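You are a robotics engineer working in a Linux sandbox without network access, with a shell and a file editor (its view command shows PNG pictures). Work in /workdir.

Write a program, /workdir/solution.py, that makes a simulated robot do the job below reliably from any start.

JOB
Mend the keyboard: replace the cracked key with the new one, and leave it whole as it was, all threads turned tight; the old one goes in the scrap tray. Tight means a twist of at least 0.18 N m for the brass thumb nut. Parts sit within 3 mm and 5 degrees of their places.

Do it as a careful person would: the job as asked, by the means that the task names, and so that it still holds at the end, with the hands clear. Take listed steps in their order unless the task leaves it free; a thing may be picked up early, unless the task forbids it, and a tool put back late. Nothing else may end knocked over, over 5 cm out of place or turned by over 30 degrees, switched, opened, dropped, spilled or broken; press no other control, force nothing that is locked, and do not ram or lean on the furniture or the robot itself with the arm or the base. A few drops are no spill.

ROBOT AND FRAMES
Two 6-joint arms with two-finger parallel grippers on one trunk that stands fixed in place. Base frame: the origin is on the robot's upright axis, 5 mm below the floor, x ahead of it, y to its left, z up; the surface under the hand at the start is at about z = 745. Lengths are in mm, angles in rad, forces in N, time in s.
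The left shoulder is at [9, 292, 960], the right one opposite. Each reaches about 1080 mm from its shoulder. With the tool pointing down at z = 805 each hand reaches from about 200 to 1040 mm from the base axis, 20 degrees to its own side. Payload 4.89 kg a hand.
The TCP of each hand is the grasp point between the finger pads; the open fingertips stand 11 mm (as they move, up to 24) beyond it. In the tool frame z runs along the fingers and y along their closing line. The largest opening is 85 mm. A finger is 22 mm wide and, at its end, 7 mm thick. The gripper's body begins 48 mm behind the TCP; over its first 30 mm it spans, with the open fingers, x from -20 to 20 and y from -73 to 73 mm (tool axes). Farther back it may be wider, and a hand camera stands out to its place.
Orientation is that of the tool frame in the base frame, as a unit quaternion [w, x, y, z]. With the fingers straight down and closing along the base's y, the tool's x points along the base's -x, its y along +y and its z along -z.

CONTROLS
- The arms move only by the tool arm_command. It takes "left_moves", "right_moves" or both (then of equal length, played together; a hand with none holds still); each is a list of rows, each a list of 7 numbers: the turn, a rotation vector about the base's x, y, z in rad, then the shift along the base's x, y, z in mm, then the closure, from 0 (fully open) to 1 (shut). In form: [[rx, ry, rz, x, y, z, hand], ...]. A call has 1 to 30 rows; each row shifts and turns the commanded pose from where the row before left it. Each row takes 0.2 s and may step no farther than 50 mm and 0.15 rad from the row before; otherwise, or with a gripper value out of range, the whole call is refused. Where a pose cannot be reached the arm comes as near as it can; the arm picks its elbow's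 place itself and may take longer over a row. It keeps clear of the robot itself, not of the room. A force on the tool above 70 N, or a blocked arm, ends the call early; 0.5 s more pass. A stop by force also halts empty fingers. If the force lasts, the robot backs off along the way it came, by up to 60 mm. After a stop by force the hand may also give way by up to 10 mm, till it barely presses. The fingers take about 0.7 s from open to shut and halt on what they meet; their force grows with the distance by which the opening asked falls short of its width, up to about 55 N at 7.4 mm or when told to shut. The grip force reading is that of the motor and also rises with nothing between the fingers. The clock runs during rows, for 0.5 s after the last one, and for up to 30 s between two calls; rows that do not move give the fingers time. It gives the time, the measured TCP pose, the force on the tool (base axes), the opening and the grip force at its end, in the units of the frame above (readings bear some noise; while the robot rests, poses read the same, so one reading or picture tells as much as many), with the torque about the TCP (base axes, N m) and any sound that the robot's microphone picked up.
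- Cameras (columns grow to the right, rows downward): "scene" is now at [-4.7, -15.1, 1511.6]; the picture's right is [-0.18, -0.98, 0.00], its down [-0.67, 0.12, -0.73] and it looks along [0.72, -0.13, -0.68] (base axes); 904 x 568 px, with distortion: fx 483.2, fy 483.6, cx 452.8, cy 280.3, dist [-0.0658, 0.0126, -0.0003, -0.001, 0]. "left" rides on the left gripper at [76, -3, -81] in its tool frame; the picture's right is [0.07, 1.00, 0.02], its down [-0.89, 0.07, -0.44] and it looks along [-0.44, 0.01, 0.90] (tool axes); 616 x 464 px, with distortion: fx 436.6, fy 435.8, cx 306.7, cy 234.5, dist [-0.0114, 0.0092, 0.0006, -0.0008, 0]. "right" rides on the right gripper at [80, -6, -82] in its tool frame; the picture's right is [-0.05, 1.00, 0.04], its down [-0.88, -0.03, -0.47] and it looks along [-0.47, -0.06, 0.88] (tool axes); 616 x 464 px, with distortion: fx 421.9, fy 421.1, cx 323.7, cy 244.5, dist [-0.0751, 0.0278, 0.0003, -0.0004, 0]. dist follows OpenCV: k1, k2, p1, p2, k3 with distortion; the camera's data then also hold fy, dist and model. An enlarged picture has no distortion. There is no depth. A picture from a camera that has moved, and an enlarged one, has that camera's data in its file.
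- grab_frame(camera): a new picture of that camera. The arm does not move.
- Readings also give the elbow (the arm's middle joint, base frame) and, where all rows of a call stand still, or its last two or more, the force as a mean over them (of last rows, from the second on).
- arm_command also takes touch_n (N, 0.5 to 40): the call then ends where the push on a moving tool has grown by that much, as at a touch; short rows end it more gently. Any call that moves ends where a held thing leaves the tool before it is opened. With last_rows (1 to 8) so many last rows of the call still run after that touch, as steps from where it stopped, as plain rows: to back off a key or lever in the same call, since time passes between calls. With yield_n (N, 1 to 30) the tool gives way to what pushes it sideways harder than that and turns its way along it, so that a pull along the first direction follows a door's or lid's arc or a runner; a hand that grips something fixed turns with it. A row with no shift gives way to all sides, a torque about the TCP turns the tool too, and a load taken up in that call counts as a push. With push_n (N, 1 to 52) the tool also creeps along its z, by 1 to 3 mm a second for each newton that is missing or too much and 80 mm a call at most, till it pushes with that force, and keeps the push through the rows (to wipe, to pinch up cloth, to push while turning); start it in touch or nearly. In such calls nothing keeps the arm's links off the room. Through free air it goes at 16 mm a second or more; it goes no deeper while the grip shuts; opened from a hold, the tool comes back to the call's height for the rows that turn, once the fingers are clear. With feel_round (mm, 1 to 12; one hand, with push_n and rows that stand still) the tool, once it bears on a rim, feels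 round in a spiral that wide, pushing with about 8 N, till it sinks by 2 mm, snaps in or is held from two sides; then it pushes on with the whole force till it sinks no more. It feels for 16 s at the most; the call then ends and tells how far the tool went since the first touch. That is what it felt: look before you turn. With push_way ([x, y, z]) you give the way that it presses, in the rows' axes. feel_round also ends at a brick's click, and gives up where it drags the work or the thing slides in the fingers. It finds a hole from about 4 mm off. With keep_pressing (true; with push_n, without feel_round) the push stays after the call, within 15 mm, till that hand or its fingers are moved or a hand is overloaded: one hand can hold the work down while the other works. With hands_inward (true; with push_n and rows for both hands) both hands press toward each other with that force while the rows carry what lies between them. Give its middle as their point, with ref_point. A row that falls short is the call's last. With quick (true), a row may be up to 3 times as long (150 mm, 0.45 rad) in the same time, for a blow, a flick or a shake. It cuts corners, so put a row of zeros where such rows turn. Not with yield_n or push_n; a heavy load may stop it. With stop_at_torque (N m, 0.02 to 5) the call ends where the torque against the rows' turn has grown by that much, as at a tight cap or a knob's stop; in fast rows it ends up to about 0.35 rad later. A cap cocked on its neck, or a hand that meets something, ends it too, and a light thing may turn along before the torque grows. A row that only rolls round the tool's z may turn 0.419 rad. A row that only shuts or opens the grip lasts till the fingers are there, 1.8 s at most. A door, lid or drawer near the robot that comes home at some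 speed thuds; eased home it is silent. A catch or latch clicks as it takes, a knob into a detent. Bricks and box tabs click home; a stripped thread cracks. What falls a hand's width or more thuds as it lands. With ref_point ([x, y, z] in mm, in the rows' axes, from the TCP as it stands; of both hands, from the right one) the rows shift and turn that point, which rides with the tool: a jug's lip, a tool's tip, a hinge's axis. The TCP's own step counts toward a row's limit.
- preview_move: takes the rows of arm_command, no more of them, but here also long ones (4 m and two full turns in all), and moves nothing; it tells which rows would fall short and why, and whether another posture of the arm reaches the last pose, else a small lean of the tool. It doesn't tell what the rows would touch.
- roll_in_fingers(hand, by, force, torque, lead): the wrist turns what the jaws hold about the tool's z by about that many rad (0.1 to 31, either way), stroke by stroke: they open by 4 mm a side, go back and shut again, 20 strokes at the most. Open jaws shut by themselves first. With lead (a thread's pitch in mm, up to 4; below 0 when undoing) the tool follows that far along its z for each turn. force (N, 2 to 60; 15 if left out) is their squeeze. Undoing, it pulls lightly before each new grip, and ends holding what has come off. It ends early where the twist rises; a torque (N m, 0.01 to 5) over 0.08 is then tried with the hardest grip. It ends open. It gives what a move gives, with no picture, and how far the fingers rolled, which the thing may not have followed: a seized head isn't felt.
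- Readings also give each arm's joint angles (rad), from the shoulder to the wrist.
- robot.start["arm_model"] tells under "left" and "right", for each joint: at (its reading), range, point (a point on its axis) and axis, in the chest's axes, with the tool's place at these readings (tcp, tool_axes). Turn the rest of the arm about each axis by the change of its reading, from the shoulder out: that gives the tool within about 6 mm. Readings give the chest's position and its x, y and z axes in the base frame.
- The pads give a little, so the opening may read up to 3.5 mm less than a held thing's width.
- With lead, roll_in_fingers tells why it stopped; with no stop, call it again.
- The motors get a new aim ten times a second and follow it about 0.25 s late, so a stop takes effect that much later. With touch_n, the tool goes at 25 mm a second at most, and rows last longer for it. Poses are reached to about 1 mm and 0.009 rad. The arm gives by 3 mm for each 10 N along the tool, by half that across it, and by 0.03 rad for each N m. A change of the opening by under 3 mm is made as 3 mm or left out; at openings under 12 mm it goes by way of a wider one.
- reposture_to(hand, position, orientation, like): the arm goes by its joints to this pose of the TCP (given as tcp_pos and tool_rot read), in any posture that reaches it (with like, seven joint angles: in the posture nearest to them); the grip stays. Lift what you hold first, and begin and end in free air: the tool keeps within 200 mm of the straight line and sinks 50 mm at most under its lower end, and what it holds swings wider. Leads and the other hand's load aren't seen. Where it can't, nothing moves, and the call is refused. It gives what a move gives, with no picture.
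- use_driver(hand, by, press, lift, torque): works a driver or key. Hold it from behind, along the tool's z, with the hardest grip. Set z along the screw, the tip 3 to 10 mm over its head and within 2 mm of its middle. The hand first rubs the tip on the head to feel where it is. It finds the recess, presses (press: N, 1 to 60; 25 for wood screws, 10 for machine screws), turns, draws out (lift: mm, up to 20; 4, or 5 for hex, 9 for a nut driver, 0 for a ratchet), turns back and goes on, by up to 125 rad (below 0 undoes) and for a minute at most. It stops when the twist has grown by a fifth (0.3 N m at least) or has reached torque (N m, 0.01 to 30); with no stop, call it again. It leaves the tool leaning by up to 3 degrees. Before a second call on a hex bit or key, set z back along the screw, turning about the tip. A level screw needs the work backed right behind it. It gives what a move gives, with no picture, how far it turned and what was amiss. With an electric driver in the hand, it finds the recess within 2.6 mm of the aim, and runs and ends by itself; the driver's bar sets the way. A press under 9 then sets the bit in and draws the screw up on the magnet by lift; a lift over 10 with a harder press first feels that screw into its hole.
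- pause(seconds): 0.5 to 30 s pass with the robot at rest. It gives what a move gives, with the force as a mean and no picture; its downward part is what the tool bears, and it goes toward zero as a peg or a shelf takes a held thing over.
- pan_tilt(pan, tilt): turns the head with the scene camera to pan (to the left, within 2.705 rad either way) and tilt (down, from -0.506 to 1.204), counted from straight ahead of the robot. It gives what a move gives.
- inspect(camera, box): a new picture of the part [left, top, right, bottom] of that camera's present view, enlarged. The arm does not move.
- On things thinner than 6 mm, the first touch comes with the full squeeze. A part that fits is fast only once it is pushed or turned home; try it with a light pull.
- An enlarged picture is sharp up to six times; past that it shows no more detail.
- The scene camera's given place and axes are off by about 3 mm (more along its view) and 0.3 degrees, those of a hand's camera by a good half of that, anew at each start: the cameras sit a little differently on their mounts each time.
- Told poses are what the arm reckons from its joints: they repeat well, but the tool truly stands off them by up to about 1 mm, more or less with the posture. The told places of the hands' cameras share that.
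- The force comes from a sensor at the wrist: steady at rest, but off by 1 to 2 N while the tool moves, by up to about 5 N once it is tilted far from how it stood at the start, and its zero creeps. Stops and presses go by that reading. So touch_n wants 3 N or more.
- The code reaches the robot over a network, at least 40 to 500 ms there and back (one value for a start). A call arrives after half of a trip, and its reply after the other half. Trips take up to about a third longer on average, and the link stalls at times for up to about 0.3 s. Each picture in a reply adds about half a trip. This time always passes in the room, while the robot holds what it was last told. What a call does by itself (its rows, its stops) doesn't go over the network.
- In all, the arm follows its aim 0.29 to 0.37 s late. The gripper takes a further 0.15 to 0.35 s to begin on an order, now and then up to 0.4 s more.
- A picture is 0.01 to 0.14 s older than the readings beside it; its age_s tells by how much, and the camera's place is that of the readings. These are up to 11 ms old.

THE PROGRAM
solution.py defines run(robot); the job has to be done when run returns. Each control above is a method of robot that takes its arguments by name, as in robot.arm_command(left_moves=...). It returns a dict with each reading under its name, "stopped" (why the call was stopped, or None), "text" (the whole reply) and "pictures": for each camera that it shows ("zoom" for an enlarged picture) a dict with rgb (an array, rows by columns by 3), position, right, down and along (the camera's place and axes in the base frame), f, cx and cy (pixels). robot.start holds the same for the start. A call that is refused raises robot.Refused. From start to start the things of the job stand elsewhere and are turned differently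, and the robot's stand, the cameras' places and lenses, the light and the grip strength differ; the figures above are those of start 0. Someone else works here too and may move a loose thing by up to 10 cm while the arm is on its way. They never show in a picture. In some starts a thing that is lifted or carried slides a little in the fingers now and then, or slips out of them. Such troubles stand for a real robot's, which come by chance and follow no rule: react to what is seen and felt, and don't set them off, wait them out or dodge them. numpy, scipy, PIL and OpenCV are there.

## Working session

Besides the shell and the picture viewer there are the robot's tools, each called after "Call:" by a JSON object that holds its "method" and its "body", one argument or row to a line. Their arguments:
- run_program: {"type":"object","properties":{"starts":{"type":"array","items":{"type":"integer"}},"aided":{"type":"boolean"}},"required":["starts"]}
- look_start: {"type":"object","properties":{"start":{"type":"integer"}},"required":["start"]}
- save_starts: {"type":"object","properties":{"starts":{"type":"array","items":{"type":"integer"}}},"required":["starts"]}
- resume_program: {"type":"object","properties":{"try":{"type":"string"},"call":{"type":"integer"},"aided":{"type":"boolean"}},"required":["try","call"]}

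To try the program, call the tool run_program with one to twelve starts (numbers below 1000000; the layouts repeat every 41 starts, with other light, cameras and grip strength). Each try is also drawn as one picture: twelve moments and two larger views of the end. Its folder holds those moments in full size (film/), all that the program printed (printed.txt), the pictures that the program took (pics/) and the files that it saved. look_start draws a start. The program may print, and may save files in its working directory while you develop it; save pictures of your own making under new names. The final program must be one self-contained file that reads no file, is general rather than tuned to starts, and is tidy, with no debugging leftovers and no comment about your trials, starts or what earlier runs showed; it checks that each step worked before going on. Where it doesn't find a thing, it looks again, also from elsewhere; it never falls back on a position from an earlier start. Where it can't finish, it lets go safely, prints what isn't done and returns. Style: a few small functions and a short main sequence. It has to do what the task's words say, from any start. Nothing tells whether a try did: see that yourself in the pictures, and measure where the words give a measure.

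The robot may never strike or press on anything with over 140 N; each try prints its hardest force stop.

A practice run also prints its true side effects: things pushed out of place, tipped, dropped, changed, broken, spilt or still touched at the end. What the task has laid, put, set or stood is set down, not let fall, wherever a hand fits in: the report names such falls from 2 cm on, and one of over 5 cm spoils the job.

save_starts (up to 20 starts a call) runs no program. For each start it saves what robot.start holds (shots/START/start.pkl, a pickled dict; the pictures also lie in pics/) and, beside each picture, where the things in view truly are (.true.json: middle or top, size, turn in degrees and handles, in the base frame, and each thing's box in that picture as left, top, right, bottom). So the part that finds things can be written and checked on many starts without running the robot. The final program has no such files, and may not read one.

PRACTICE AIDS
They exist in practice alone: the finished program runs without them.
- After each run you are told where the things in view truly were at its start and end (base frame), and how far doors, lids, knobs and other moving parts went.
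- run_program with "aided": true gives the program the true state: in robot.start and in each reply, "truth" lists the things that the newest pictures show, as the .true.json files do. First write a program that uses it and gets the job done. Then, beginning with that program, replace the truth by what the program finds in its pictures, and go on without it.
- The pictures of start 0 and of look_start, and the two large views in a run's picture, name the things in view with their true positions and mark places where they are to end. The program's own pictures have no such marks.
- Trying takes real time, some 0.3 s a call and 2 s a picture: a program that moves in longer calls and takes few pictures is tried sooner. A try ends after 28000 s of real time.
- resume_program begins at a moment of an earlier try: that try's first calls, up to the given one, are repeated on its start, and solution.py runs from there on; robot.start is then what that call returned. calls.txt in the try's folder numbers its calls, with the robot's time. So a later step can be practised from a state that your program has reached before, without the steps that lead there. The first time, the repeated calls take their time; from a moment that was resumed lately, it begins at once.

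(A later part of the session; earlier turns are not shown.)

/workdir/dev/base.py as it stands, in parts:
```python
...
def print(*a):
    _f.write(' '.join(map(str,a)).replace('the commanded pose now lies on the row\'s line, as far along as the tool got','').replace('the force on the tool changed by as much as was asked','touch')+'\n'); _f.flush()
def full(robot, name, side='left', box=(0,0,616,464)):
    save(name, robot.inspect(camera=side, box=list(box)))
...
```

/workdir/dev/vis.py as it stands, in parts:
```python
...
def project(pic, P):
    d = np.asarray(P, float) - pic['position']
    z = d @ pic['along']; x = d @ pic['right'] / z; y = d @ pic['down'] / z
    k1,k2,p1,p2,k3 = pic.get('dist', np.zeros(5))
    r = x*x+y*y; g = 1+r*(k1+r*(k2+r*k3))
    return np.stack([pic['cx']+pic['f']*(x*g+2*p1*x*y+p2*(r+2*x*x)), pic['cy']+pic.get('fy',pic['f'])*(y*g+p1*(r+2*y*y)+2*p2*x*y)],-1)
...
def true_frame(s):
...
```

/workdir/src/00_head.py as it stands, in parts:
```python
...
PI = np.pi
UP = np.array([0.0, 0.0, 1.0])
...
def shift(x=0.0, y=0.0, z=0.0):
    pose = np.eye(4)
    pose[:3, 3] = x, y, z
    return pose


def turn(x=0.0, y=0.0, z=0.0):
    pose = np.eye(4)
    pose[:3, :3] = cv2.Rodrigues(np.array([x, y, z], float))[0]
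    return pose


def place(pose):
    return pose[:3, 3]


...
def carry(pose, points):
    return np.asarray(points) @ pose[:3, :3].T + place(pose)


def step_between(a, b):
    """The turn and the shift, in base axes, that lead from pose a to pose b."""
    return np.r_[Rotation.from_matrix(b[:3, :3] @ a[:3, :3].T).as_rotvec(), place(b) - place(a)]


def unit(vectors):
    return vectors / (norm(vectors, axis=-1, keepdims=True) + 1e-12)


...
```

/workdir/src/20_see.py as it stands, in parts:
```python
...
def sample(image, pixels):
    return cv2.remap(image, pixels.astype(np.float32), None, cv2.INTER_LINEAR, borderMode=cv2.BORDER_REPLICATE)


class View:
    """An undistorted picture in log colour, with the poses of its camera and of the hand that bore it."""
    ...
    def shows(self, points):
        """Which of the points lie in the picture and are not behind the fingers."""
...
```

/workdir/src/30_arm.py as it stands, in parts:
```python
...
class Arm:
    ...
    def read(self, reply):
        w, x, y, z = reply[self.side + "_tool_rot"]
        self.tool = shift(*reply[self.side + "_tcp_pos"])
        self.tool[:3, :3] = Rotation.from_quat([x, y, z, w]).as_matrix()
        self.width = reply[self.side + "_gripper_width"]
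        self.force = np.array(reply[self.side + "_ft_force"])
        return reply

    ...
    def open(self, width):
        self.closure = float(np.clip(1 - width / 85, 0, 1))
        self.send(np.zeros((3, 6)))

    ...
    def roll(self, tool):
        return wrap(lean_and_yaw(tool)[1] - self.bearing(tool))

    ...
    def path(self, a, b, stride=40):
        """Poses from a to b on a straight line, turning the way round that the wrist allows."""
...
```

Call:
{"method": "run_program", "body": {
  "starts": [2,4,9,11,16,7],
  "aided": true
}}

```text
start 2: the program ran to its end; ended at 92 s after 56 calls; force stops 0; side effects: none; picture: runs/008_start2/film.png
truly, at the start (base frame, mm): c piano key middle [488.0, 159.0, 792.0], turned -79.0 degrees; c sharp piano key middle [517.0, 154.0, 792.0], turned -79.0 degrees; new key middle [540.0, -94.0, 759.0], turned 103.0 degrees; d sharp piano key middle [522.0, 124.0, 792.0], turned -79.0 degrees; e piano key middle [497.0, 109.0, 792.0], turned -79.0 degrees; f piano key middle [502.0, 85.0, 792.0], turned -79.0 degrees; f sharp piano key middle [530.0, 81.0, 792.0], turned -79.0 degrees; g piano key middle [506.0, 60.0, 792.0], turned -79.0 degrees; g sharp piano key middle [536.0, 52.0, 792.0], turned -79.0 degrees; a piano key middle [511.0, 35.0, 792.0], turned -79.0 degrees; a sharp piano key middle [541.0, 24.0, 792.0], turned -79.0 degrees; b piano key middle [515.0, 10.0, 792.0], turned -79.0 degrees; key stop rail middle [581.0, 99.0, 808.0], turned -79.0 degrees; name board middle [482.0, 81.0, 825.0], turned -79.0 degrees; brass thumb nut middle [562.0, 205.0, 822.0], turned -79.0 degrees; brass thumb nut middle [601.0, -6.0, 822.0], turned -79.0 degrees
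truly, at the end (base frame, mm): c piano key middle [488.0, 159.0, 792.0], turned -79.0 degrees; c sharp piano key middle [517.0, 154.0, 792.0], turned -79.0 degrees; new key middle [540.0, -94.0, 759.0], turned 103.0 degrees; d sharp piano key middle [522.0, 124.0, 792.0], turned -79.0 degrees; e piano key middle [497.0, 109.0, 792.0], turned -79.0 degrees; f piano key middle [502.0, 85.0, 792.0], turned -79.0 degrees; f sharp piano key middle [530.0, 81.0, 792.0], turned -79.0 degrees; g piano key middle [506.0, 60.0, 792.0], turned -79.0 degrees; g sharp piano key middle [536.0, 52.0, 792.0], turned -79.0 degrees; a piano key middle [511.0, 35.0, 792.0], turned -79.0 degrees; a sharp piano key middle [541.0, 24.0, 792.0], turned -79.0 degrees; b piano key middle [515.0, 10.0, 792.0], turned -79.0 degrees; key stop rail middle [581.0, 99.0, 808.0], turned -79.0 degrees; name board middle [482.0, 81.0, 825.0], turned -79.0 degrees; brass thumb nut middle [562.0, 205.0, 822.0], turned -79.0 degrees; brass thumb nut middle [601.0, -6.0, 822.0], turned -79.0 degrees
kb4 None [-1.7115847  -2.28858115 -0.29056687]
kb5 None [-2.38239778 -1.26264518 -0.2258591 ]
kb6 None [-3.18236178 -0.59723538 -0.35872947]
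key0 None [-3.63540999 -1.24396323 -0.45357066]
key1 None [-2.62636798 -0.51029202  0.51301642]
tray0 None [-2.12101929  0.63345708  0.64642934]
tray1 None [-2.0325187   0.8869839  -0.09509393]

start 4: the program ran to its end; ended at 99 s after 56 calls; force stops 0; side effects: none; picture: runs/008_start4/film.png
truly, at the start (base frame, mm): c piano key middle [860.0, -209.0, 783.0], turned 102.0 degrees; c sharp piano key middle [833.0, -205.0, 784.0], turned 102.0 degrees; new key middle [850.0, 80.0, 765.0], turned 90.0 degrees; d sharp piano key middle [827.0, -177.0, 784.0], turned 102.0 degrees; e piano key middle [851.0, -163.0, 783.0], turned 102.0 degrees; f piano key middle [846.0, -140.0, 783.0], turned 102.0 degrees; f sharp piano key middle [819.0, -137.0, 784.0], turned 102.0 degrees; g piano key middle [841.0, -117.0, 783.0], turned 102.0 degrees; g sharp piano key middle [813.0, -110.0, 784.0], turned 102.0 degrees; a piano key middle [836.0, -93.0, 783.0], turned 102.0 degrees; a sharp piano key middle [808.0, -84.0, 784.0], turned 102.0 degrees; b piano key middle [831.0, -70.0, 783.0], turned 102.0 degrees; key stop rail middle [771.0, -155.0, 799.0], turned 102.0 degrees; name board middle [864.0, -136.0, 815.0], turned 102.0 degrees; brass thumb nut middle [792.0, -254.0, 812.0], turned 102.0 degrees; brass thumb nut middle [751.0, -57.0, 812.0], turned 102.0 degrees
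truly, at the end (base frame, mm): c piano key middle [860.0, -209.0, 783.0], turned 102.0 degrees; c sharp piano key middle [833.0, -205.0, 784.0], turned 102.0 degrees; new key middle [850.0, 80.0, 765.0], turned 90.0 degrees; d sharp piano key middle [827.0, -177.0, 784.0], turned 102.0 degrees; e piano key middle [851.0, -163.0, 783.0], turned 102.0 degrees; f piano key middle [846.0, -140.0, 783.0], turned 102.0 degrees; f sharp piano key middle [819.0, -137.0, 784.0], turned 102.0 degrees; g piano key middle [841.0, -117.0, 783.0], turned 102.0 degrees; g sharp piano key middle [813.0, -110.0, 784.0], turned 102.0 degrees; a piano key middle [836.0, -93.0, 783.0], turned 102.0 degrees; a sharp piano key middle [808.0, -84.0, 784.0], turned 102.0 degrees; b piano key middle [831.0, -70.0, 783.0], turned 102.0 degrees; key stop rail middle [771.0, -155.0, 799.0], turned 102.0 degrees; name board middle [864.0, -136.0, 815.0], turned 102.0 degrees; brass thumb nut middle [792.0, -254.0, 812.0], turned 102.0 degrees; brass thumb nut middle [751.0, -57.0, 812.0], turned 102.0 degrees

start 9: the program ran to its end; ended at 95 s after 56 calls; force stops 0; side effects: none; picture: runs/008_start9/film.png
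truly, at the start (base frame, mm): c piano key middle [787.0, -243.0, 788.0], turned 80.0 degrees; c sharp piano key middle [762.0, -228.0, 789.0], turned 80.0 degrees; new key middle [693.0, 49.0, 769.0], turned -101.0 degrees; d sharp piano key middle [767.0, -198.0, 789.0], turned 80.0 degrees; e piano key middle [796.0, -193.0, 788.0], turned 80.0 degrees; f piano key middle [800.0, -168.0, 788.0], turned 80.0 degrees; f sharp piano key middle [775.0, -154.0, 789.0], turned 80.0 degrees; g piano key middle [805.0, -143.0, 788.0], turned 80.0 degrees; g sharp piano key middle [780.0, -126.0, 789.0], turned 80.0 degrees; a piano key middle [809.0, -118.0, 788.0], turned 80.0 degrees; a sharp piano key middle [784.0, -97.0, 789.0], turned 80.0 degrees; b piano key middle [813.0, -93.0, 788.0], turned 80.0 degrees; key stop rail middle [720.0, -154.0, 805.0], turned 80.0 degrees; name board middle [820.0, -171.0, 822.0], turned 80.0 degrees; brass thumb nut middle [701.0, -261.0, 819.0], turned 80.0 degrees; brass thumb nut middle [738.0, -47.0, 819.0], turned 80.0 degrees
truly, at the end (base frame, mm): c piano key middle [787.0, -243.0, 788.0], turned 80.0 degrees; c sharp piano key middle [762.0, -228.0, 789.0], turned 80.0 degrees; new key middle [693.0, 49.0, 769.0], turned -101.0 degrees; d sharp piano key middle [767.0, -198.0, 789.0], turned 80.0 degrees; e piano key middle [796.0, -193.0, 788.0], turned 80.0 degrees; f piano key middle [800.0, -168.0, 788.0], turned 80.0 degrees; f sharp piano key middle [775.0, -154.0, 789.0], turned 80.0 degrees; g piano key middle [805.0, -143.0, 788.0], turned 80.0 degrees; g sharp piano key middle [780.0, -126.0, 789.0], turned 80.0 degrees; a piano key middle [809.0, -118.0, 788.0], turned 80.0 degrees; a sharp piano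 key middle [784.0, -97.0, 789.0], turned 80.0 degrees; b piano key middle [813.0, -93.0, 788.0], turned 80.0 degrees; key stop rail middle [720.0, -154.0, 805.0], turned 80.0 degrees; name board middle [820.0, -171.0, 822.0], turned 80.0 degrees; brass thumb nut middle [738.0, -47.0, 819.0], turned 80.0 degrees; cracked key middle [792.0, -218.0, 788.0], turned 80.0 degrees
kb2 None [ 1.61507049 -1.36022186 -0.07420592]
kb3 None [ 1.17905158 -1.59301437  0.32579408]
kb4 None [ 1.15142635 -1.80978988  0.21616147]
key1 None [ 1.86958869 -0.90016202 -0.98698358]
tray0 None [ 0.9853444  -1.25452669 -1.30118398]
tray1 None [ 1.32413256 -2.10500012 -0.38725573]

start 11: the program ran to its end; ended at 106 s after 56 calls; force stops 0; side effects: none; picture: runs/008_start11/film.png
truly, at the start (base frame, mm): c piano key middle [544.0, 230.0, 779.0], turned -95.0 degrees; c sharp piano key middle [568.0, 218.0, 779.0], turned -95.0 degrees; new key middle [492.0, -41.0, 757.0], turned -97.0 degrees; d sharp piano key middle [566.0, 190.0, 779.0], turned -95.0 degrees; e piano key middle [539.0, 183.0, 779.0], turned -95.0 degrees; f piano key middle [537.0, 160.0, 779.0], turned -95.0 degrees; f sharp piano key middle [562.0, 149.0, 779.0], turned -95.0 degrees; g piano key middle [535.0, 136.0, 779.0], turned -95.0 degrees; g sharp piano key middle [559.0, 122.0, 779.0], turned -95.0 degrees; a piano key middle [533.0, 113.0, 779.0], turned -95.0 degrees; a sharp piano key middle [557.0, 96.0, 779.0], turned -95.0 degrees; b piano key middle [530.0, 90.0, 779.0], turned -95.0 degrees; key stop rail middle [612.0, 153.0, 794.0], turned -95.0 degrees; name board middle [519.0, 161.0, 810.0], turned -95.0 degrees; brass thumb nut middle [622.0, 252.0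, 807.0], turned -95.0 degrees; brass thumb nut middle [603.0, 53.0, 807.0], turned -95.0 degrees
truly, at the end (base frame, mm): c piano key middle [544.0, 230.0, 779.0], turned -95.0 degrees; c sharp piano key middle [568.0, 218.0, 779.0], turned -95.0 degrees; new key middle [492.0, -41.0, 757.0], turned -97.0 degrees; d sharp piano key middle [566.0, 190.0, 779.0], turned -95.0 degrees; e piano key middle [539.0, 183.0, 779.0], turned -95.0 degrees; f piano key middle [537.0, 160.0, 779.0], turned -95.0 degrees; f sharp piano key middle [562.0, 149.0, 779.0], turned -95.0 degrees; g piano key middle [535.0, 136.0, 779.0], turned -95.0 degrees; g sharp piano key middle [559.0, 122.0, 779.0], turned -95.0 degrees; a piano key middle [533.0, 113.0, 779.0], turned -95.0 degrees; a sharp piano key middle [557.0, 96.0, 779.0], turned -95.0 degrees; b piano key middle [530.0, 90.0, 779.0], turned -95.0 degrees; key stop rail middle [612.0, 153.0, 794.0], turned -95.0 degrees; name board middle [519.0, 161.0, 810.0], turned -95.0 degrees; brass thumb nut middle [622.0, 252.0, 807.0], turned -95.0 degrees; brass thumb nut middle [603.0, 53.0, 807.0], turned -95.0 degrees
kb4 None [-2.33531203  0.54458263 -0.59016713]
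key1 None [0.52672325 0.19560506 2.31301642]
key2 None [-0.9126688  -0.07693059  1.9309529 ]
tray0 None [-1.24694716  0.36947413  1.54642934]

start 16: the program ran to its end; ended at 98 s after 56 calls; force stops 0; side effects: none; picture: runs/008_start16/film.png
truly, at the start (base frame, mm): c piano key middle [858.0, -226.0, 785.0], turned 81.0 degrees; c sharp piano key middle [832.0, -212.0, 785.0], turned 81.0 degrees; new key middle [894.0, 2.0, 755.0], turned -100.0 degrees; d sharp piano key middle [837.0, -182.0, 785.0], turned 81.0 degrees; e piano key middle [865.0, -177.0, 785.0], turned 81.0 degrees; f piano key middle [869.0, -152.0, 785.0], turned 81.0 degrees; f sharp piano key middle [843.0, -139.0, 785.0], turned 81.0 degrees; g piano key middle [873.0, -127.0, 785.0], turned 81.0 degrees; g sharp piano key middle [847.0, -111.0, 785.0], turned 81.0 degrees; a piano key middle [876.0, -103.0, 785.0], turned 81.0 degrees; a sharp piano key middle [852.0, -83.0, 785.0], turned 81.0 degrees; b piano key middle [880.0, -78.0, 785.0], turned 81.0 degrees; key stop rail middle [789.0, -140.0, 801.0], turned 81.0 degrees; name board middle [888.0, -155.0, 818.0], turned 81.0 degrees; brass thumb nut middle [774.0, -245.0, 814.0], turned 81.0 degrees; brass thumb nut middle [805.0, -35.0, 814.0], turned 81.0 degrees
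truly, at the end (base frame, mm): c piano key middle [858.0, -226.0, 785.0], turned 81.0 degrees; c sharp piano key middle [832.0, -212.0, 785.0], turned 81.0 degrees; new key middle [894.0, 2.0, 755.0], turned -100.0 degrees; d sharp piano key middle [837.0, -182.0, 785.0], turned 81.0 degrees; e piano key middle [865.0, -177.0, 785.0], turned 81.0 degrees; f piano key middle [869.0, -152.0, 785.0], turned 81.0 degrees; f sharp piano key middle [843.0, -139.0, 785.0], turned 81.0 degrees; g piano key middle [873.0, -127.0, 785.0], turned 81.0 degrees; g sharp piano key middle [847.0, -111.0, 785.0], turned 81.0 degrees; a piano key middle [876.0, -103.0, 785.0], turned 81.0 degrees; a sharp piano key middle [852.0, -83.0, 785.0], turned 81.0 degrees; b piano key middle [880.0, -78.0, 785.0], turned 81.0 degrees; key stop rail middle [789.0, -140.0, 801.0], turned 81.0 degrees; name board middle [888.0, -155.0, 818.0], turned 81.0 degrees; brass thumb nut middle [805.0, -35.0, 814.0], turned 81.0 degrees; cracked key middle [861.0, -201.0, 785.0], turned 81.0 degrees
kb4 None [-0.4312288  -0.88730298 -1.81204355]
kb5 None [-1.56724353 -0.38823302 -1.90438242]
kb6 None [-1.79693962 -1.61441685 -0.75872947]
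key0 None [-1.6240523  -1.64849276 -1.18652429]
key2 None [-1.89728347 -0.65736215  0.99692374]
tray0 None [-2.12222004 -1.08338926  0.60248061]
tray1 None [-1.10144175 -0.02674846  1.9359668 ]

start 7: the program ran to its end; ended at 105 s after 56 calls; force stops 0; side effects: none; picture: runs/008_start7/film.png
truly, at the start (base frame, mm): c piano key middle [739.0, -126.0, 779.0], turned -125.0 degrees; c sharp piano key middle [754.0, -148.0, 780.0], turned -125.0 degrees; new key middle [651.0, -374.0, 759.0], turned -136.0 degrees; d sharp piano key middle [738.0, -170.0, 780.0], turned -125.0 degrees; e piano key middle [713.0, -163.0, 779.0], turned -125.0 degrees; f piano key middle [700.0, -182.0, 779.0], turned -125.0 degrees; f sharp piano key middle [716.0, -203.0, 780.0], turned -125.0 degrees; g piano key middle [688.0, -200.0, 779.0], turned -125.0 degrees; g sharp piano key middle [702.0, -224.0, 780.0], turned -125.0 degrees; a piano key middle [675.0, -219.0, 779.0], turned -125.0 degrees; a sharp piano key middle [687.0, -245.0, 780.0], turned -125.0 degrees; b piano key middle [662.0, -238.0, 779.0], turned -125.0 degrees; key stop rail middle [760.0, -223.0, 794.0], turned -125.0 degrees; name board middle [686.0, -172.0, 810.0], turned -125.0 degrees; brass thumb nut middle [814.0, -144.0, 806.0], turned -125.0 degrees; brass thumb nut middle [706.0, -302.0, 806.0], turned -125.0 degrees
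truly, at the end (base frame, mm): c piano key middle [739.0, -126.0, 779.0], turned -125.0 degrees; c sharp piano key middle [754.0, -148.0, 780.0], turned -125.0 degrees; new key middle [651.0, -374.0, 759.0], turned -136.0 degrees; d sharp piano key middle [738.0, -170.0, 780.0], turned -125.0 degrees; e piano key middle [713.0, -163.0, 779.0], turned -125.0 degrees; f piano key middle [700.0, -182.0, 779.0], turned -125.0 degrees; f sharp piano key middle [716.0, -203.0, 780.0], turned -125.0 degrees; g piano key middle [688.0, -200.0, 779.0], turned -125.0 degrees; g sharp piano key middle [702.0, -224.0, 780.0], turned -125.0 degrees; a piano key middle [675.0, -219.0, 779.0], turned -125.0 degrees; a sharp piano key middle [687.0, -245.0, 780.0], turned -125.0 degrees; b piano key middle [662.0, -238.0, 779.0], turned -125.0 degrees; key stop rail middle [760.0, -223.0, 794.0], turned -125.0 degrees; name board middle [686.0, -172.0, 810.0], turned -125.0 degrees; brass thumb nut middle [814.0, -144.0, 806.0], turned -125.0 degrees; brass thumb nut middle [706.0, -302.0, 806.0], turned -125.0 degrees
```

```bash
cd /workdir; ls runs; python3 - <<'E'
import pickle,glob,cv2,numpy as np
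rows=[]
for f in sorted(glob.glob('runs/*/views.pkl')):
    V=pickle.load(open(f,'rb')); print(f,list(V))
    rows.append(np.hstack([cv2.resize(V[k][0]['rgb'],(360,270),interpolation=cv2.INTER_AREA) if k in V else np.zeros((270,360,3),'u1') for k in ('kb0','kb1','key0','key1','tray1')]))
cv2.imwrite('/tmp/a.png',np.vstack(rows)[...,::-1])
E
```

```text
002_start5
003_start5
004_start5
005_start5
006_start5
007_start5
008_start11
008_start16
008_start2
008_start4
008_start7
008_start9
runs/008_start11/views.pkl ['scene', 'scene2', 'scene3', 'kb0', 'kb1', 'kb2', 'kb3', 'kb4', 'kb5', 'kb6', 'key0', 'key1', 'key2', 'tray0', 'tray1']
runs/008_start16/views.pkl ['scene', 'scene2', 'scene3', 'kb0', 'kb1', 'kb2', 'kb3', 'kb4', 'kb5', 'kb6', 'key0', 'key1', 'key2', 'tray0', 'tray1']
runs/008_start2/views.pkl ['scene', 'scene2', 'scene3', 'kb0', 'kb1', 'kb2', 'kb3', 'kb4', 'kb5', 'kb6', 'key0', 'key1', 'key2', 'tray0', 'tray1']
runs/008_start4/views.pkl ['scene', 'scene2', 'scene3', 'kb0', 'kb1', 'kb2', 'kb3', 'kb4', 'kb5', 'kb6', 'key0', 'key1', 'key2', 'tray0', 'tray1']
runs/008_start7/views.pkl ['scene', 'scene2', 'scene3', 'kb0', 'kb1', 'kb2', 'kb3', 'kb4', 'kb5', 'kb6', 'key0', 'key1', 'key2', 'tray0', 'tray1']
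runs/008_start9/views.pkl ['scene', 'scene2', 'scene3', 'kb0', 'kb1', 'kb2', 'kb3', 'kb4', 'kb5', 'kb6', 'key0', 'key1', 'key2', 'tray0', 'tray1']
```

View /tmp/a.png

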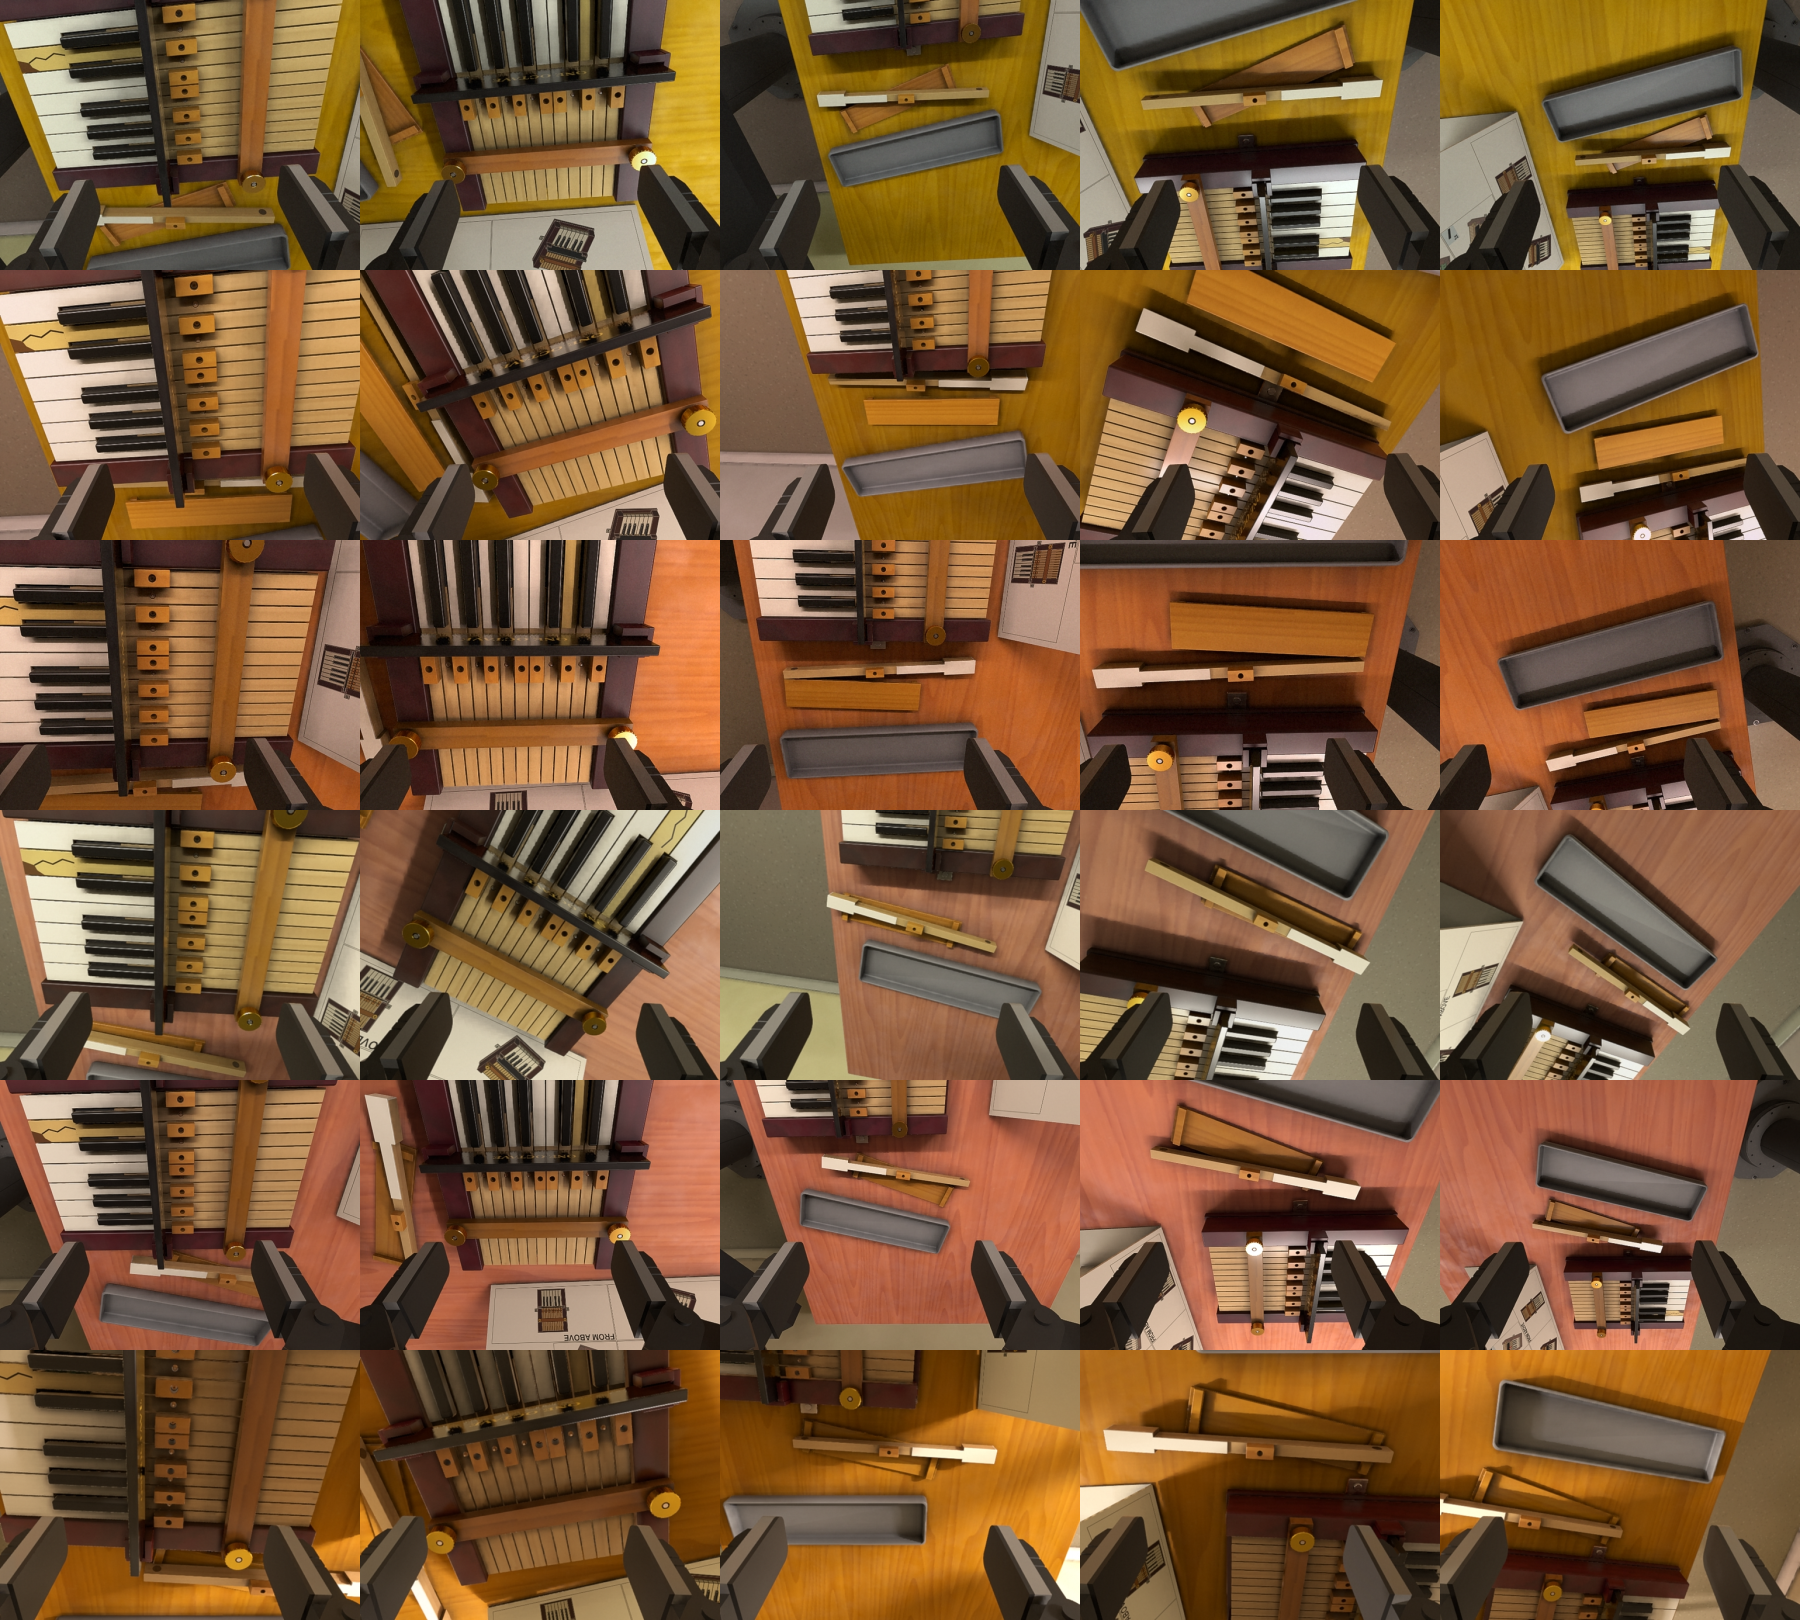

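```bash
cd /workdir && cat > src/10_shapes.py <<'E'
# ---------------------------------------------------------------- shapes

BLACK, CASE, BROWN, GREY, WOOD, WHITE = -2.0, -1.5, -0.2, 0.0, 0.4, 1.5   # rough lightness


def box(x0, x1, y0, y1, z0, z1, tone):
    return np.array([[x0, y0], [x1, y0], [x1, y1], [x0, y1]], float), z0, z1, tone


def bar(x, half, y0, y1, z0, z1, tone):
    return box(x - half, x + half, y0, y1, z0, z1, tone)


def disc(x, y, radius, z0, z1, tone):
    angles = np.arange(20) * PI / 10
    return np.c_[x + radius * np.cos(angles), y + radius * np.sin(angles)], z0, z1, tone


def hole(x, y, radius, z=0):
    return disc(x, y, radius, z - 0.5, z + 0.02, BLACK)


class Shape:
    """A union of upright convex prisms (outline, foot, top, tone), with points along their level edges."""

    def __init__(self, prisms, spacing=4):
        self.prisms, self.solids, rows = prisms, [], []
        for outline, z0, z1, tone in prisms:
            sides = np.roll(outline, -1, axis=0) - outline
            normals = unit(np.c_[sides[:, 1], -sides[:, 0], 0 * sides[:, 0]])
            offsets = np.r_[(normals[:, :2] * outline).sum(1), z1, -z0]
            self.solids.append((np.vstack([normals, UP, -UP]), offsets, tone))
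            for (corner, side), z in product(zip(outline, sides), (z0, z1)):
                count = 1 if len(outline) > 4 else int(np.ceil(8 * np.sqrt(norm(side)) / spacing))
                rows += [[*(corner + side * (k + 1) / (count + 1)), z, *unit(side), 0] for k in range(count)]
        self.points, self.tangents = np.hsplit(np.array(rows), 2)
        self.corners = np.array(list(product(*zip(self.points.min(0), self.points.max(0)))))

    def cast(self, eye, points, up=UP):
        """For rays from the eye through the points: the first hit (1 at the point) and its lightness."""
        rays = points - eye
        depth, light = np.full(len(rays), np.inf), np.full(len(rays), np.nan)
        for normals, offsets, tone in self.solids:
            slope = normals @ rays.T + 1e-9
            crossing = (offsets - normals @ eye)[:, None] / slope
            entries = np.where(slope < 0, crossing, 0)
            entry = entries.max(0)
            hit = (entry < np.where(slope > 0, crossing, np.inf).min(0)) & (entry < depth)
            depth[hit] = entry[hit]
            light[hit] = tone + 0.3 * ((normals @ up)[entries.argmax(0)[hit]] - 1)
        return depth, light

    def distance(self, points):
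        """About how far each of the points is outside the shape."""
        return np.min([(points @ normals.T - offsets).max(1) for normals, offsets, _ in self.solids], axis=0)


def moved(shape, pose):
    return [(carry(pose, np.c_[outline, 0 * outline[:, 0]])[:, :2], z0 + pose[2, 3], z1 + pose[2, 3], tone)
            for outline, z0, z1, tone in shape.prisms]


def fingertip(width):
    """How far the fingertips stand beyond the TCP at this opening."""
    return np.sqrt(57 ** 2 - (width / 2 - 5) ** 2) - 32.6


@cache
def fingers(width):
    tip, half = fingertip(width), width / 2
    links = [(12, half - 0.5, half + 8, 0, 40), (14, half, half + 20, 33, 46), (20, half - 2, half + 33, 45, 68),
             (20, 0, half / 2 + 48, 68, 90), (38, 0, 68, 90, 130)]
    return Shape([box(-x, x, *sorted([side * y0, side * y1]), tip - back, tip - front, BLACK)
                  for (x, y0, y1, front, back), side in product(links, (-1, 1))], spacing=12)


# Parts at their nominal size: x runs along the part, the origin is on its top.
KEY = Shape([box(-112, 140, -6.4, 6.4, -30, -12, WOOD), box(-112, -34, -6.4, 6.4, -13.5, -11.9, WHITE),
             box(-160, -112, -11.1, 11.1, -30, -12, WOOD), box(-160, -112, -11.1, 11.1, -13.5, -11.9, WHITE),
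             box(-13, 13, -6.4, 6.4, -12, 0, BROWN), hole(0, 0, 3)])
RAIL = Shape([box(-112.5, 112.5, -12, 12, -12, 0, BROWN), hole(-99.6, 0, 3.7), hole(99.6, 0, 3.7)])
BOARD = Shape([box(-106.5, 106.5, -4, 4, -45, 0, BLACK)])
NUT = Shape([disc(0, 0, 12, -14, 0, BROWN), hole(0, 0, 3.4)])
TRAY = Shape([box(-170, 170, -45, 45, -30, -27, GREY), box(-170, 170, -45, -42, -30, 0, GREY), box(-170, 170, 42, 45, -30, 0, GREY),
              box(-170, -167, -45, 45, -30, 0, GREY), box(167, 170, -45, 45, -30, 0, GREY)])

# The keyboard's frame: x from C to B, y to the back, the origin in the middle of the stop rail.
KEY_SEAT = shift(-46.9, -65.5, 0) @ turn(z=PI / 2)
RAIL_SEAT = shift(0, 0, 6)
BOARD_SEAT = shift(0, -93.6, 39)
NUT_SEATS = shift(-99.6, 0, 20), shift(99.6, 0, 20)
TABLE_LEVEL = -59.8
NATURALS = -74.8, -46.9, -19.0, -5.2, 21.7, 48.4, 75.0
SHARPS = -60.8, -32.7, 8.35, 35.05, 61.7
BODY = Shape([bar(x, 15, -232, 82, -50, -6, CASE) for x in (-98.6, 98.6)]
             + [bar(x, 13.5, -105, -82, -6, 16, CASE) for x in (-99, 99)]
             + [disc(x, 0, 3, -6, 19.5, GREY) for x in (-99.6, 99.6)]
             + [bar(23.45 * k, 11.1, -225.5, -177.5, -30, -12, WHITE) for k in range(-3, 4)]
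             + [bar(0, 81.4, -177.5, -99.5, -30, -12, WHITE), bar(0, 81.4, -99.5, 74.5, -30, -12, WOOD)]
             + [bar(x, 5, -174, -101, -12, 1, BLACK) for x in SHARPS]
             + [bar(x, 6.2, -78.5, -52.5, -12, 0, BROWN) for x in NATURALS]
             + [hole(x, -65.5, 3) for x in NATURALS], spacing=6)
KEYBOARD = Shape(BODY.prisms + moved(RAIL, RAIL_SEAT) + moved(BOARD, BOARD_SEAT)
                 + [moved(NUT, seat)[0] for seat in NUT_SEATS], spacing=6)


E
cat > src/25_fit.py <<'E'
def edges(view, shape, pose, scale, framed=True):
    """The shape's edge points that the view shows: indices, base points, sideways steps and signs of contrast."""
    eye = carry(inv(pose), place(view.eye)) / scale
    rays = shape.points - eye
    length = norm(rays, axis=1)
    aside = unit(np.cross(rays, shape.tangents)) * length[:, None] / view.picture["f"]
    probes = np.vstack([shape.points + k * aside for k in (0, -1, 1)])
    (depth, _, _), (_, before, after) = (x.reshape(3, -1) for x in shape.cast(eye, probes, pose[2, :3]))
    contrast = np.nan_to_num(after) - np.nan_to_num(before)
    points = carry(pose, scale * shape.points)
    seen = (depth > 1 - 0.6 / length) & ((abs(contrast) > 0.1) | (np.isnan(before) != np.isnan(after)))
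    index = np.flatnonzero(seen & view.shows(points) if framed else seen)
    signs = np.sign(contrast) * (abs(contrast) > 0.95)
    return index, points[index], scale * aside[index] @ pose[:3, :3].T, signs[index]


def match(view, shape, pose, scale, reach):
    """The picture's edges within reach (mm) of the shape's: indices, pixels, normals, mm a pixel and strengths."""
    index, points, aside, signs = edges(view, shape, pose, scale)
    if not len(index):
        return index, np.zeros((0, 2)), np.zeros((0, 2)), np.zeros(0), np.zeros(0)
    pixels = view.pixels(points)
    along = unit(view.pixels(points + shape.tangents[index] @ pose[:3, :3].T) - pixels)
    normals = along[:, ::-1] * [-1, 1]
    normals *= np.sign(((view.pixels(points + aside) - pixels) * normals).sum(1))[:, None]
    grain = carry(inv(view.eye), points)[:, 2] / view.picture["f"]
    span = np.maximum(reach / grain, 2.0)
    steps = np.arange(-int(2 * span.max()) - 2, int(2 * span.max()) + 3) / 2
    line = pixels[:, None] + steps[:, None] * normals[:, None]
    profile = np.mean([sample(view.image, line + k * along[:, None]) for k in (-1, 0, 1)], axis=0)
    slope = profile[:, 2:] - profile[:, :-2]
    strength = norm(slope, axis=2) * (slope.sum(2) * signs[:, None] >= 0)
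    peak = (strength[:, 1:-1] >= strength[:, :-2]) & (strength[:, 1:-1] > strength[:, 2:])
    merit = peak * np.sqrt(strength[:, 1:-1]) * np.maximum(1 - (steps[2:-2] / span[:, None]) ** 2, 0)
    best, rows = merit.argmax(1), np.arange(len(index))
    a, b, c = (strength[rows, best + k] for k in range(3))
    offset = steps[best + 2] + np.clip((c - a) / (4 * np.maximum(2 * b - a - c, 1e-6)), -0.25, 0.25)
    return index, pixels + offset[:, None] * normals, normals, grain, (merit.max(1) > 0) * b ** 2 / (b ** 2 + 0.04 ** 2)


def nudge(values):
    return shift(*values[:3]) @ turn(*values[3:6])


def fit(views, shape, pose, scale, freedom, reaches=(6, 4, 2.5, 1.5, 1, 1)):
    """Refine a pose. `freedom` gives the expected size of each unknown: shift and turn in the shape's
    axes, then optionally its scale and the shift and turn of the camera (which corrects the views).
    Returns the pose, the scale and the share of the edges that agree with the pictures."""
    freedom = np.r_[freedom, np.zeros(13 - len(freedom))]
    basis, total = np.diag(freedom)[freedom > 0], 0
    for reach in reaches:
        found = [match(view, shape, pose, scale, reach) for view in views]

        def misses(change):
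            return np.concatenate([
                ((project(view.picture, view.eye @ nudge(change[7:]),
                          carry(pose @ nudge(change), scale * (1 + change[6]) * shape.points[index]))
                  - pixels) * normals).sum(1) for view, (index, pixels, normals, _, _) in zip(views, found)])

        grain, trust = (np.concatenate([x[k] for x in found]) for k in (3, 4))
        if len(trust) < 8:
            return pose, scale, 0.0
        start = left = misses(np.zeros(13))
        slopes = np.transpose([(misses(0.01 * row) - start) / 0.01 for row in basis])
        for slack in (1.0, 0.5, 0.25, 0.25):
            width = np.maximum(slack * reach / grain, 0.5)
            weighted = slopes.T * trust / (1 + (left / width) ** 2) ** 2
            step = -np.linalg.solve(weighted @ slopes + np.eye(len(basis)), weighted @ start + total)
            left = start + slopes @ step
        change, total = step @ basis, total + step
        pose, scale = pose @ nudge(change), scale * (1 + change[6])
        for view in views:
            view.eye = view.eye @ nudge(change[7:])
    return pose, scale, float(np.mean(trust * np.exp(-(left / np.maximum(0.7 / grain, 1.0)) ** 2)))


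E
cat > dev/lib.py <<'E'
import sys,glob,pickle,time,json
sys.path.insert(0,'/workdir/dev')
import vis
for f in sorted(glob.glob('/workdir/src/*.py')): exec(compile(open(f).read(),f,'exec'))
np.set_printoptions(suppress=True,precision=2,linewidth=200)
def tkb(s):
    o,y,sc=vis.true_frame(s); return shift(*o)@turn(z=y),sc
def load(s):
    V=pickle.load(open(sorted(glob.glob(f'/workdir/runs/*_start{s}/views.pkl'))[-1],'rb'))
    return {k:View(*v) for k,v in V.items()}
def draw(view,items,k=1,crop=None,gamma=.7):
    im=(255*(view.picture['rgb']/255.)**gamma).astype('u1')[...,::-1]
    im=cv2.resize(im,None,fx=k,fy=k,interpolation=cv2.INTER_CUBIC)
    for shape,pose,sc in items:
        i,p,a,sg=edges(view,shape,pose,sc)
        for q,s in zip(view.pixels(p),sg):
            cv2.circle(im,tuple(np.round(((q+.5)*k-.5)*16).astype(int)),16,(255,255,0) if s==0 else (0,255,0),-1,cv2.LINE_AA,4)
    return im
def grid(ims,cols,out='/tmp/a.png',size=None):
    if size: ims=[cv2.resize(i,size,interpolation=cv2.INTER_AREA) for i in ims]
    ims=ims+[0*ims[0]]*(-len(ims)%cols)
    cv2.imwrite(out,np.vstack([np.hstack(ims[i:i+cols]) for i in range(0,len(ims),cols)]))
def edge_report(shape,cases,minn=20,skip=lambda k:False):
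    """per edge: outward offset and z offset"""
    lab=[]
    j=0
    for k,(o,z0,z1,t) in enumerate(shape.prisms):
        for e in range(len(o)):
            for zz in (z0,z1):
                d=unit(o[(e+1)%len(o)]-o[e])
                while j<len(shape.points) and shape.points[j,2]==zz and np.allclose(shape.tangents[j,:2],d):
                    lab.append((k,e if len(o)==4 else -1,zz)); j+=1
    A={}
    for v,pose,sc in cases:
        idx,px,n,g,w=match(v,shape,pose,sc,2.0)
        P=shape.points[idx];out=np.cross(shape.tangents[idx],UP)
        f=lambda Q:((v.pixels(carry(pose,sc*Q))-px)*n).sum(1)
        r=f(P);J=np.c_[f(P+out)-r,f(P+UP)-r,f(P+[1,0,0])-r,f(P+[0,1,0])-r]
        for i,a,b,c in zip(idx,J,r,w): A.setdefault(lab[i],[]).append([*a,b,c])
    res={}
    for k in sorted(A):
        M=np.array(A[k])
        if len(M)<minn or skip(k): continue
        J=M[:,:4] if k[1]<0 else M[:,:2]; x=np.zeros(J.shape[1])
        for wd in (3,2,1,1,.6,.6,.6):
            w=M[:,5]/(1+((M[:,4]+J@x)/wd)**2)**2; x=-np.linalg.solve((J.T*w)@J+.1*np.eye(len(x)),(J.T*w)@M[:,4])
        o=shape.prisms[k[0]][0]
        if k[1]<0: c=o.mean(0); s=f'r{norm(o[0]-c)+x[0]:.2f} c({c[0]+x[2]:.2f},{c[1]+x[3]:.2f})'
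        else: s=['y0','x1','y1','x0'][k[1]]+'=%.1f'%[o[0,1]-x[0],o[1,0]+x[0],o[2,1]+x[0],o[0,0]-x[0]][k[1]]
        res.setdefault(k[0],[]).append(f'{s} z{k[2]+x[1]:.1f} q{w.mean():.1f}')
    for k in res: print(k,' | '.join(res[k]))
E
cat > /tmp/g.py <<'E'
exec(open('/workdir/dev/lib.py').read())
cases=[];cal={}
for s in (2,4,9,11,16,7):
    V=load(s); kb,sc=tkb(s); vs=[V[f'kb{i}'] for i in range(7)]; e0=vs[0].eye.copy()
    t=time.time()
    p,k,q=fit(vs,KEYBOARD,kb,sc,[5,5,5,.002,.002,.02,.02,2,2,3,.003,.003,.003],(5,4,3,2,1.5,1,1))
    d=inv(e0)@vs[0].eye; cal[s]=(d,p,k)
    print(s,round(q,2),round(k/sc,4),step_between(kb,p)*[1e3,1e3,1e3,1,1,1],step_between(np.eye(4),d)*[1e3,1e3,1e3,1,1,1],round(time.time()-t,1))
    cases+=[(v,p,k) for v in vs]
    if s==11: grid([draw(vs[i],[(KEYBOARD,p,k)],1.5) for i in (0,3)],2)
pickle.dump(cal,open('/tmp/cal.pkl','wb'))
edge_report(KEYBOARD,cases,60)
E
python3 /tmp/g.py
```

```text
2 0.61 0.989 [ 0.59  6.18  1.54 -1.31  0.48 -0.83] [-0.03 -1.61  1.74  1.28 -1.64  0.95] 1.0
4 0.56 0.9975 [ 0.3  -9.2  -1.51  0.82  0.31 -1.15] [ 3.45 -0.85 -2.45  1.61  1.76  0.32] 1.0
9 0.51 0.9929 [-2.   -3.91  0.13  0.93 -0.1  -0.02] [ 0.38 -0.77  0.65 -1.44  1.04  0.94] 1.0
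11 0.57 1.004 [-1.84  2.23  2.06 -0.32  0.22 -0.11] [-0.02 -0.36  1.91  1.59 -0.67 -0.85] 1.0
16 0.58 0.991 [ 0.96 -5.36 -8.63  1.91  0.83 -0.63] [-4.68 -2.09  4.92  1.24  1.48  1.6 ] 1.0
7 0.57 1.0003 [ 3.08  0.51 -4.56 -0.56  0.41  0.16] [-1.88 -3.24  2.66  2.37  0.53  3.06] 1.0
0 y0=-230.2 z-6.1 q0.2 | x1=-83.3 z-5.0 q0.3 | y1=81.2 z-6.2 q0.3 | x0=-113.1 z-50.5 q0.3 | x0=-113.3 z-6.9 q0.5
1 y0=-229.0 z-3.4 q0.1 | x1=112.9 z-7.1 q0.3 | y1=81.4 z-5.9 q0.3 | x0=83.4 z-6.2 q0.2
2 y0=-104.9 z-6.6 q0.6 | y0=-105.1 z14.8 q0.4 | x1=-85.9 z15.3 q0.4 | y1=-81.3 z-7.8 q0.3 | y1=-80.8 z15.6 q0.2 | x0=-112.7 z13.6 q0.4
3 y0=-104.8 z-8.1 q0.4 | y0=-105.0 z14.2 q0.5 | x1=110.9 z16.4 q0.3 | y1=-81.5 z-4.0 q0.2 | y1=-81.4 z15.3 q0.2 | x0=84.9 z-6.8 q0.6 | x0=85.9 z14.8 q0.3
6 y0=-225.4 z-12.0 q0.7 | x1=-59.2 z-11.7 q0.7 | x0=-81.6 z-11.4 q0.6
7 y0=-225.3 z-12.1 q0.3 | x1=-35.8 z-11.7 q0.4 | x0=-57.9 z-11.7 q0.6
8 y0=-225.5 z-12.1 q0.7 | x1=-12.4 z-11.7 q0.6 | x0=-34.7 z-11.6 q0.6
9 y0=-225.4 z-12.0 q0.7 | x1=11.0 z-11.7 q0.6 | x0=-11.1 z-11.4 q0.6
10 y0=-225.4 z-11.9 q0.7 | x1=34.5 z-11.7 q0.6 | x0=12.3 z-11.2 q0.6
11 y0=-225.5 z-12.0 q0.7 | x1=57.9 z-11.7 q0.6 | x0=35.7 z-11.2 q0.6
12 y0=-225.5 z-12.0 q0.7 | x1=81.4 z-10.9 q0.7 | x0=59.1 z-11.1 q0.6
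13 x1=81.4 z-10.5 q0.7 | y1=-99.5 z-11.4 q0.4 | x0=-81.6 z-10.9 q0.6
14 y0=-99.5 z-11.4 q0.4 | x1=81.2 z-11.6 q0.6 | y1=75.4 z-11.5 q0.4 | x0=-81.2 z-11.7 q0.5
15 y0=-172.2 z3.0 q0.1 | x1=-54.1 z-11.7 q0.3 | x1=-55.4 z2.0 q0.3 | y1=-101.8 z-0.9 q0.5 | x0=-64.8 z-14.2 q0.3 | x0=-65.3 z-0.1 q0.4
16 y0=-173.6 z1.8 q0.1 | x1=-29.3 z-19.1 q0.2 | x1=-27.9 z1.8 q0.3 | y1=-101.8 z-1.3 q0.5 | x0=-38.0 z-9.6 q0.4 | x0=-37.3 z-0.0 q0.4
17 y0=-174.0 z1.4 q0.1 | x1=15.2 z-11.1 q0.3 | x1=13.0 z-1.5 q0.4 | y1=-101.8 z-1.5 q0.5 | x0=3.9 z-14.2 q0.2 | x0=3.6 z-0.0 q0.4
18 y0=-172.2 z4.3 q0.1 | x1=41.6 z-11.5 q0.2 | x1=40.0 z-1.1 q0.3 | y1=-101.8 z-1.8 q0.5 | x0=31.4 z-15.2 q0.2 | x0=30.2 z-0.0 q0.4
19 y0=-174.0 z2.2 q0.1 | x1=65.5 z-18.3 q0.5 | x1=66.5 z-1.2 q0.5 | y1=-101.8 z-1.9 q0.5 | x0=56.7 z-13.7 q0.2 | x0=56.3 z1.4 q0.3
20 y0=-79.6 z0.3 q0.5 | x1=-69.0 z-11.9 q0.3 | x1=-68.5 z-0.3 q0.7 | y1=-51.9 z-0.2 q0.5 | x0=-81.0 z-10.0 q0.4 | x0=-81.6 z-0.9 q0.6
21 y0=-79.5 z0.2 q0.5 | x1=-40.7 z-11.2 q0.2 | x1=-40.5 z-0.3 q0.8 | y1=-52.2 z-13.2 q0.5 | y1=-51.9 z-0.5 q0.5 | x0=-53.5 z-11.6 q0.3 | x0=-53.3 z-0.2 q0.6
22 y0=-79.5 z-0.2 q0.5 | x1=-12.5 z-0.2 q0.7 | y1=-52.4 z-13.7 q0.4 | y1=-51.9 z-0.5 q0.5 | x0=-26.0 z-9.5 q0.4 | x0=-25.2 z-0.3 q0.6
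23 y0=-79.6 z-0.2 q0.5 | x1=0.9 z-10.6 q0.2 | x1=1.1 z-0.2 q0.7 | y1=-52.5 z-14.0 q0.4 | y1=-51.9 z-0.4 q0.6 | x0=-11.2 z-0.2 q0.8
24 y0=-79.5 z-0.2 q0.5 | x1=27.7 z-11.1 q0.3 | x1=27.8 z-0.2 q0.7 | y1=-52.4 z-13.4 q0.4 | y1=-51.9 z-0.5 q0.5 | x0=15.5 z-10.9 q0.5 | x0=15.5 z-0.4 q0.6
25 y0=-79.6 z-0.2 q0.5 | x1=54.5 z-0.1 q0.7 | y1=-52.0 z-12.4 q0.4 | y1=-51.9 z-0.4 q0.5 | x0=41.7 z-10.1 q0.4 | x0=42.2 z-0.4 q0.7
26 y0=-79.6 z0.2 q0.5 | x1=81.4 z-0.1 q0.7 | y1=-52.1 z-12.5 q0.4 | y1=-51.8 z-0.3 q0.5 | x0=68.4 z-10.1 q0.3 | x0=69.0 z-0.4 q0.6
27 r2.80 c(-75.07,-65.77) z-0.3 q0.6 | r2.77 c(-75.07,-65.76) z-0.4 q0.6
28 r2.78 c(-46.96,-65.74) z-0.2 q0.6 | r2.77 c(-46.94,-65.74) z-0.2 q0.6
29 r2.76 c(-18.87,-65.74) z-0.3 q0.7 | r2.76 c(-18.85,-65.74) z-0.2 q0.6
30 r2.77 c(-5.16,-65.74) z-0.3 q0.7 | r2.78 c(-5.14,-65.73) z-0.2 q0.7
31 r2.79 c(21.59,-65.75) z-0.2 q0.6 | r2.78 c(21.59,-65.74) z-0.2 q0.6
32 r2.81 c(48.34,-65.78) z-0.2 q0.6 | r2.80 c(48.33,-65.77) z-0.1 q0.6
33 r2.81 c(75.08,-65.79) z-0.1 q0.6 | r2.78 c(75.07,-65.78) z-0.1 q0.6
34 y0=-11.1 z-5.6 q0.4 | y0=-11.1 z6.0 q0.4 | y1=12.6 z-6.4 q0.3 | y1=12.8 z5.9 q0.4 | x0=-113.1 z4.8 q0.3
37 y0=-96.4 z-6.4 q0.2 | y0=-96.8 z37.9 q0.4 | x1=106.2 z38.0 q0.6 | y1=-90.3 z-8.3 q0.1 | y1=-89.3 z38.2 q0.3 | x0=-106.4 z38.2 q0.5
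38 r11.64 c(-99.62,-0.05) z5.9 q0.2 | r12.46 c(-99.65,0.71) z20.0 q0.4
39 r11.74 c(100.05,0.21) z5.4 q0.2 | r12.33 c(99.37,0.34) z20.2 q0.3
```

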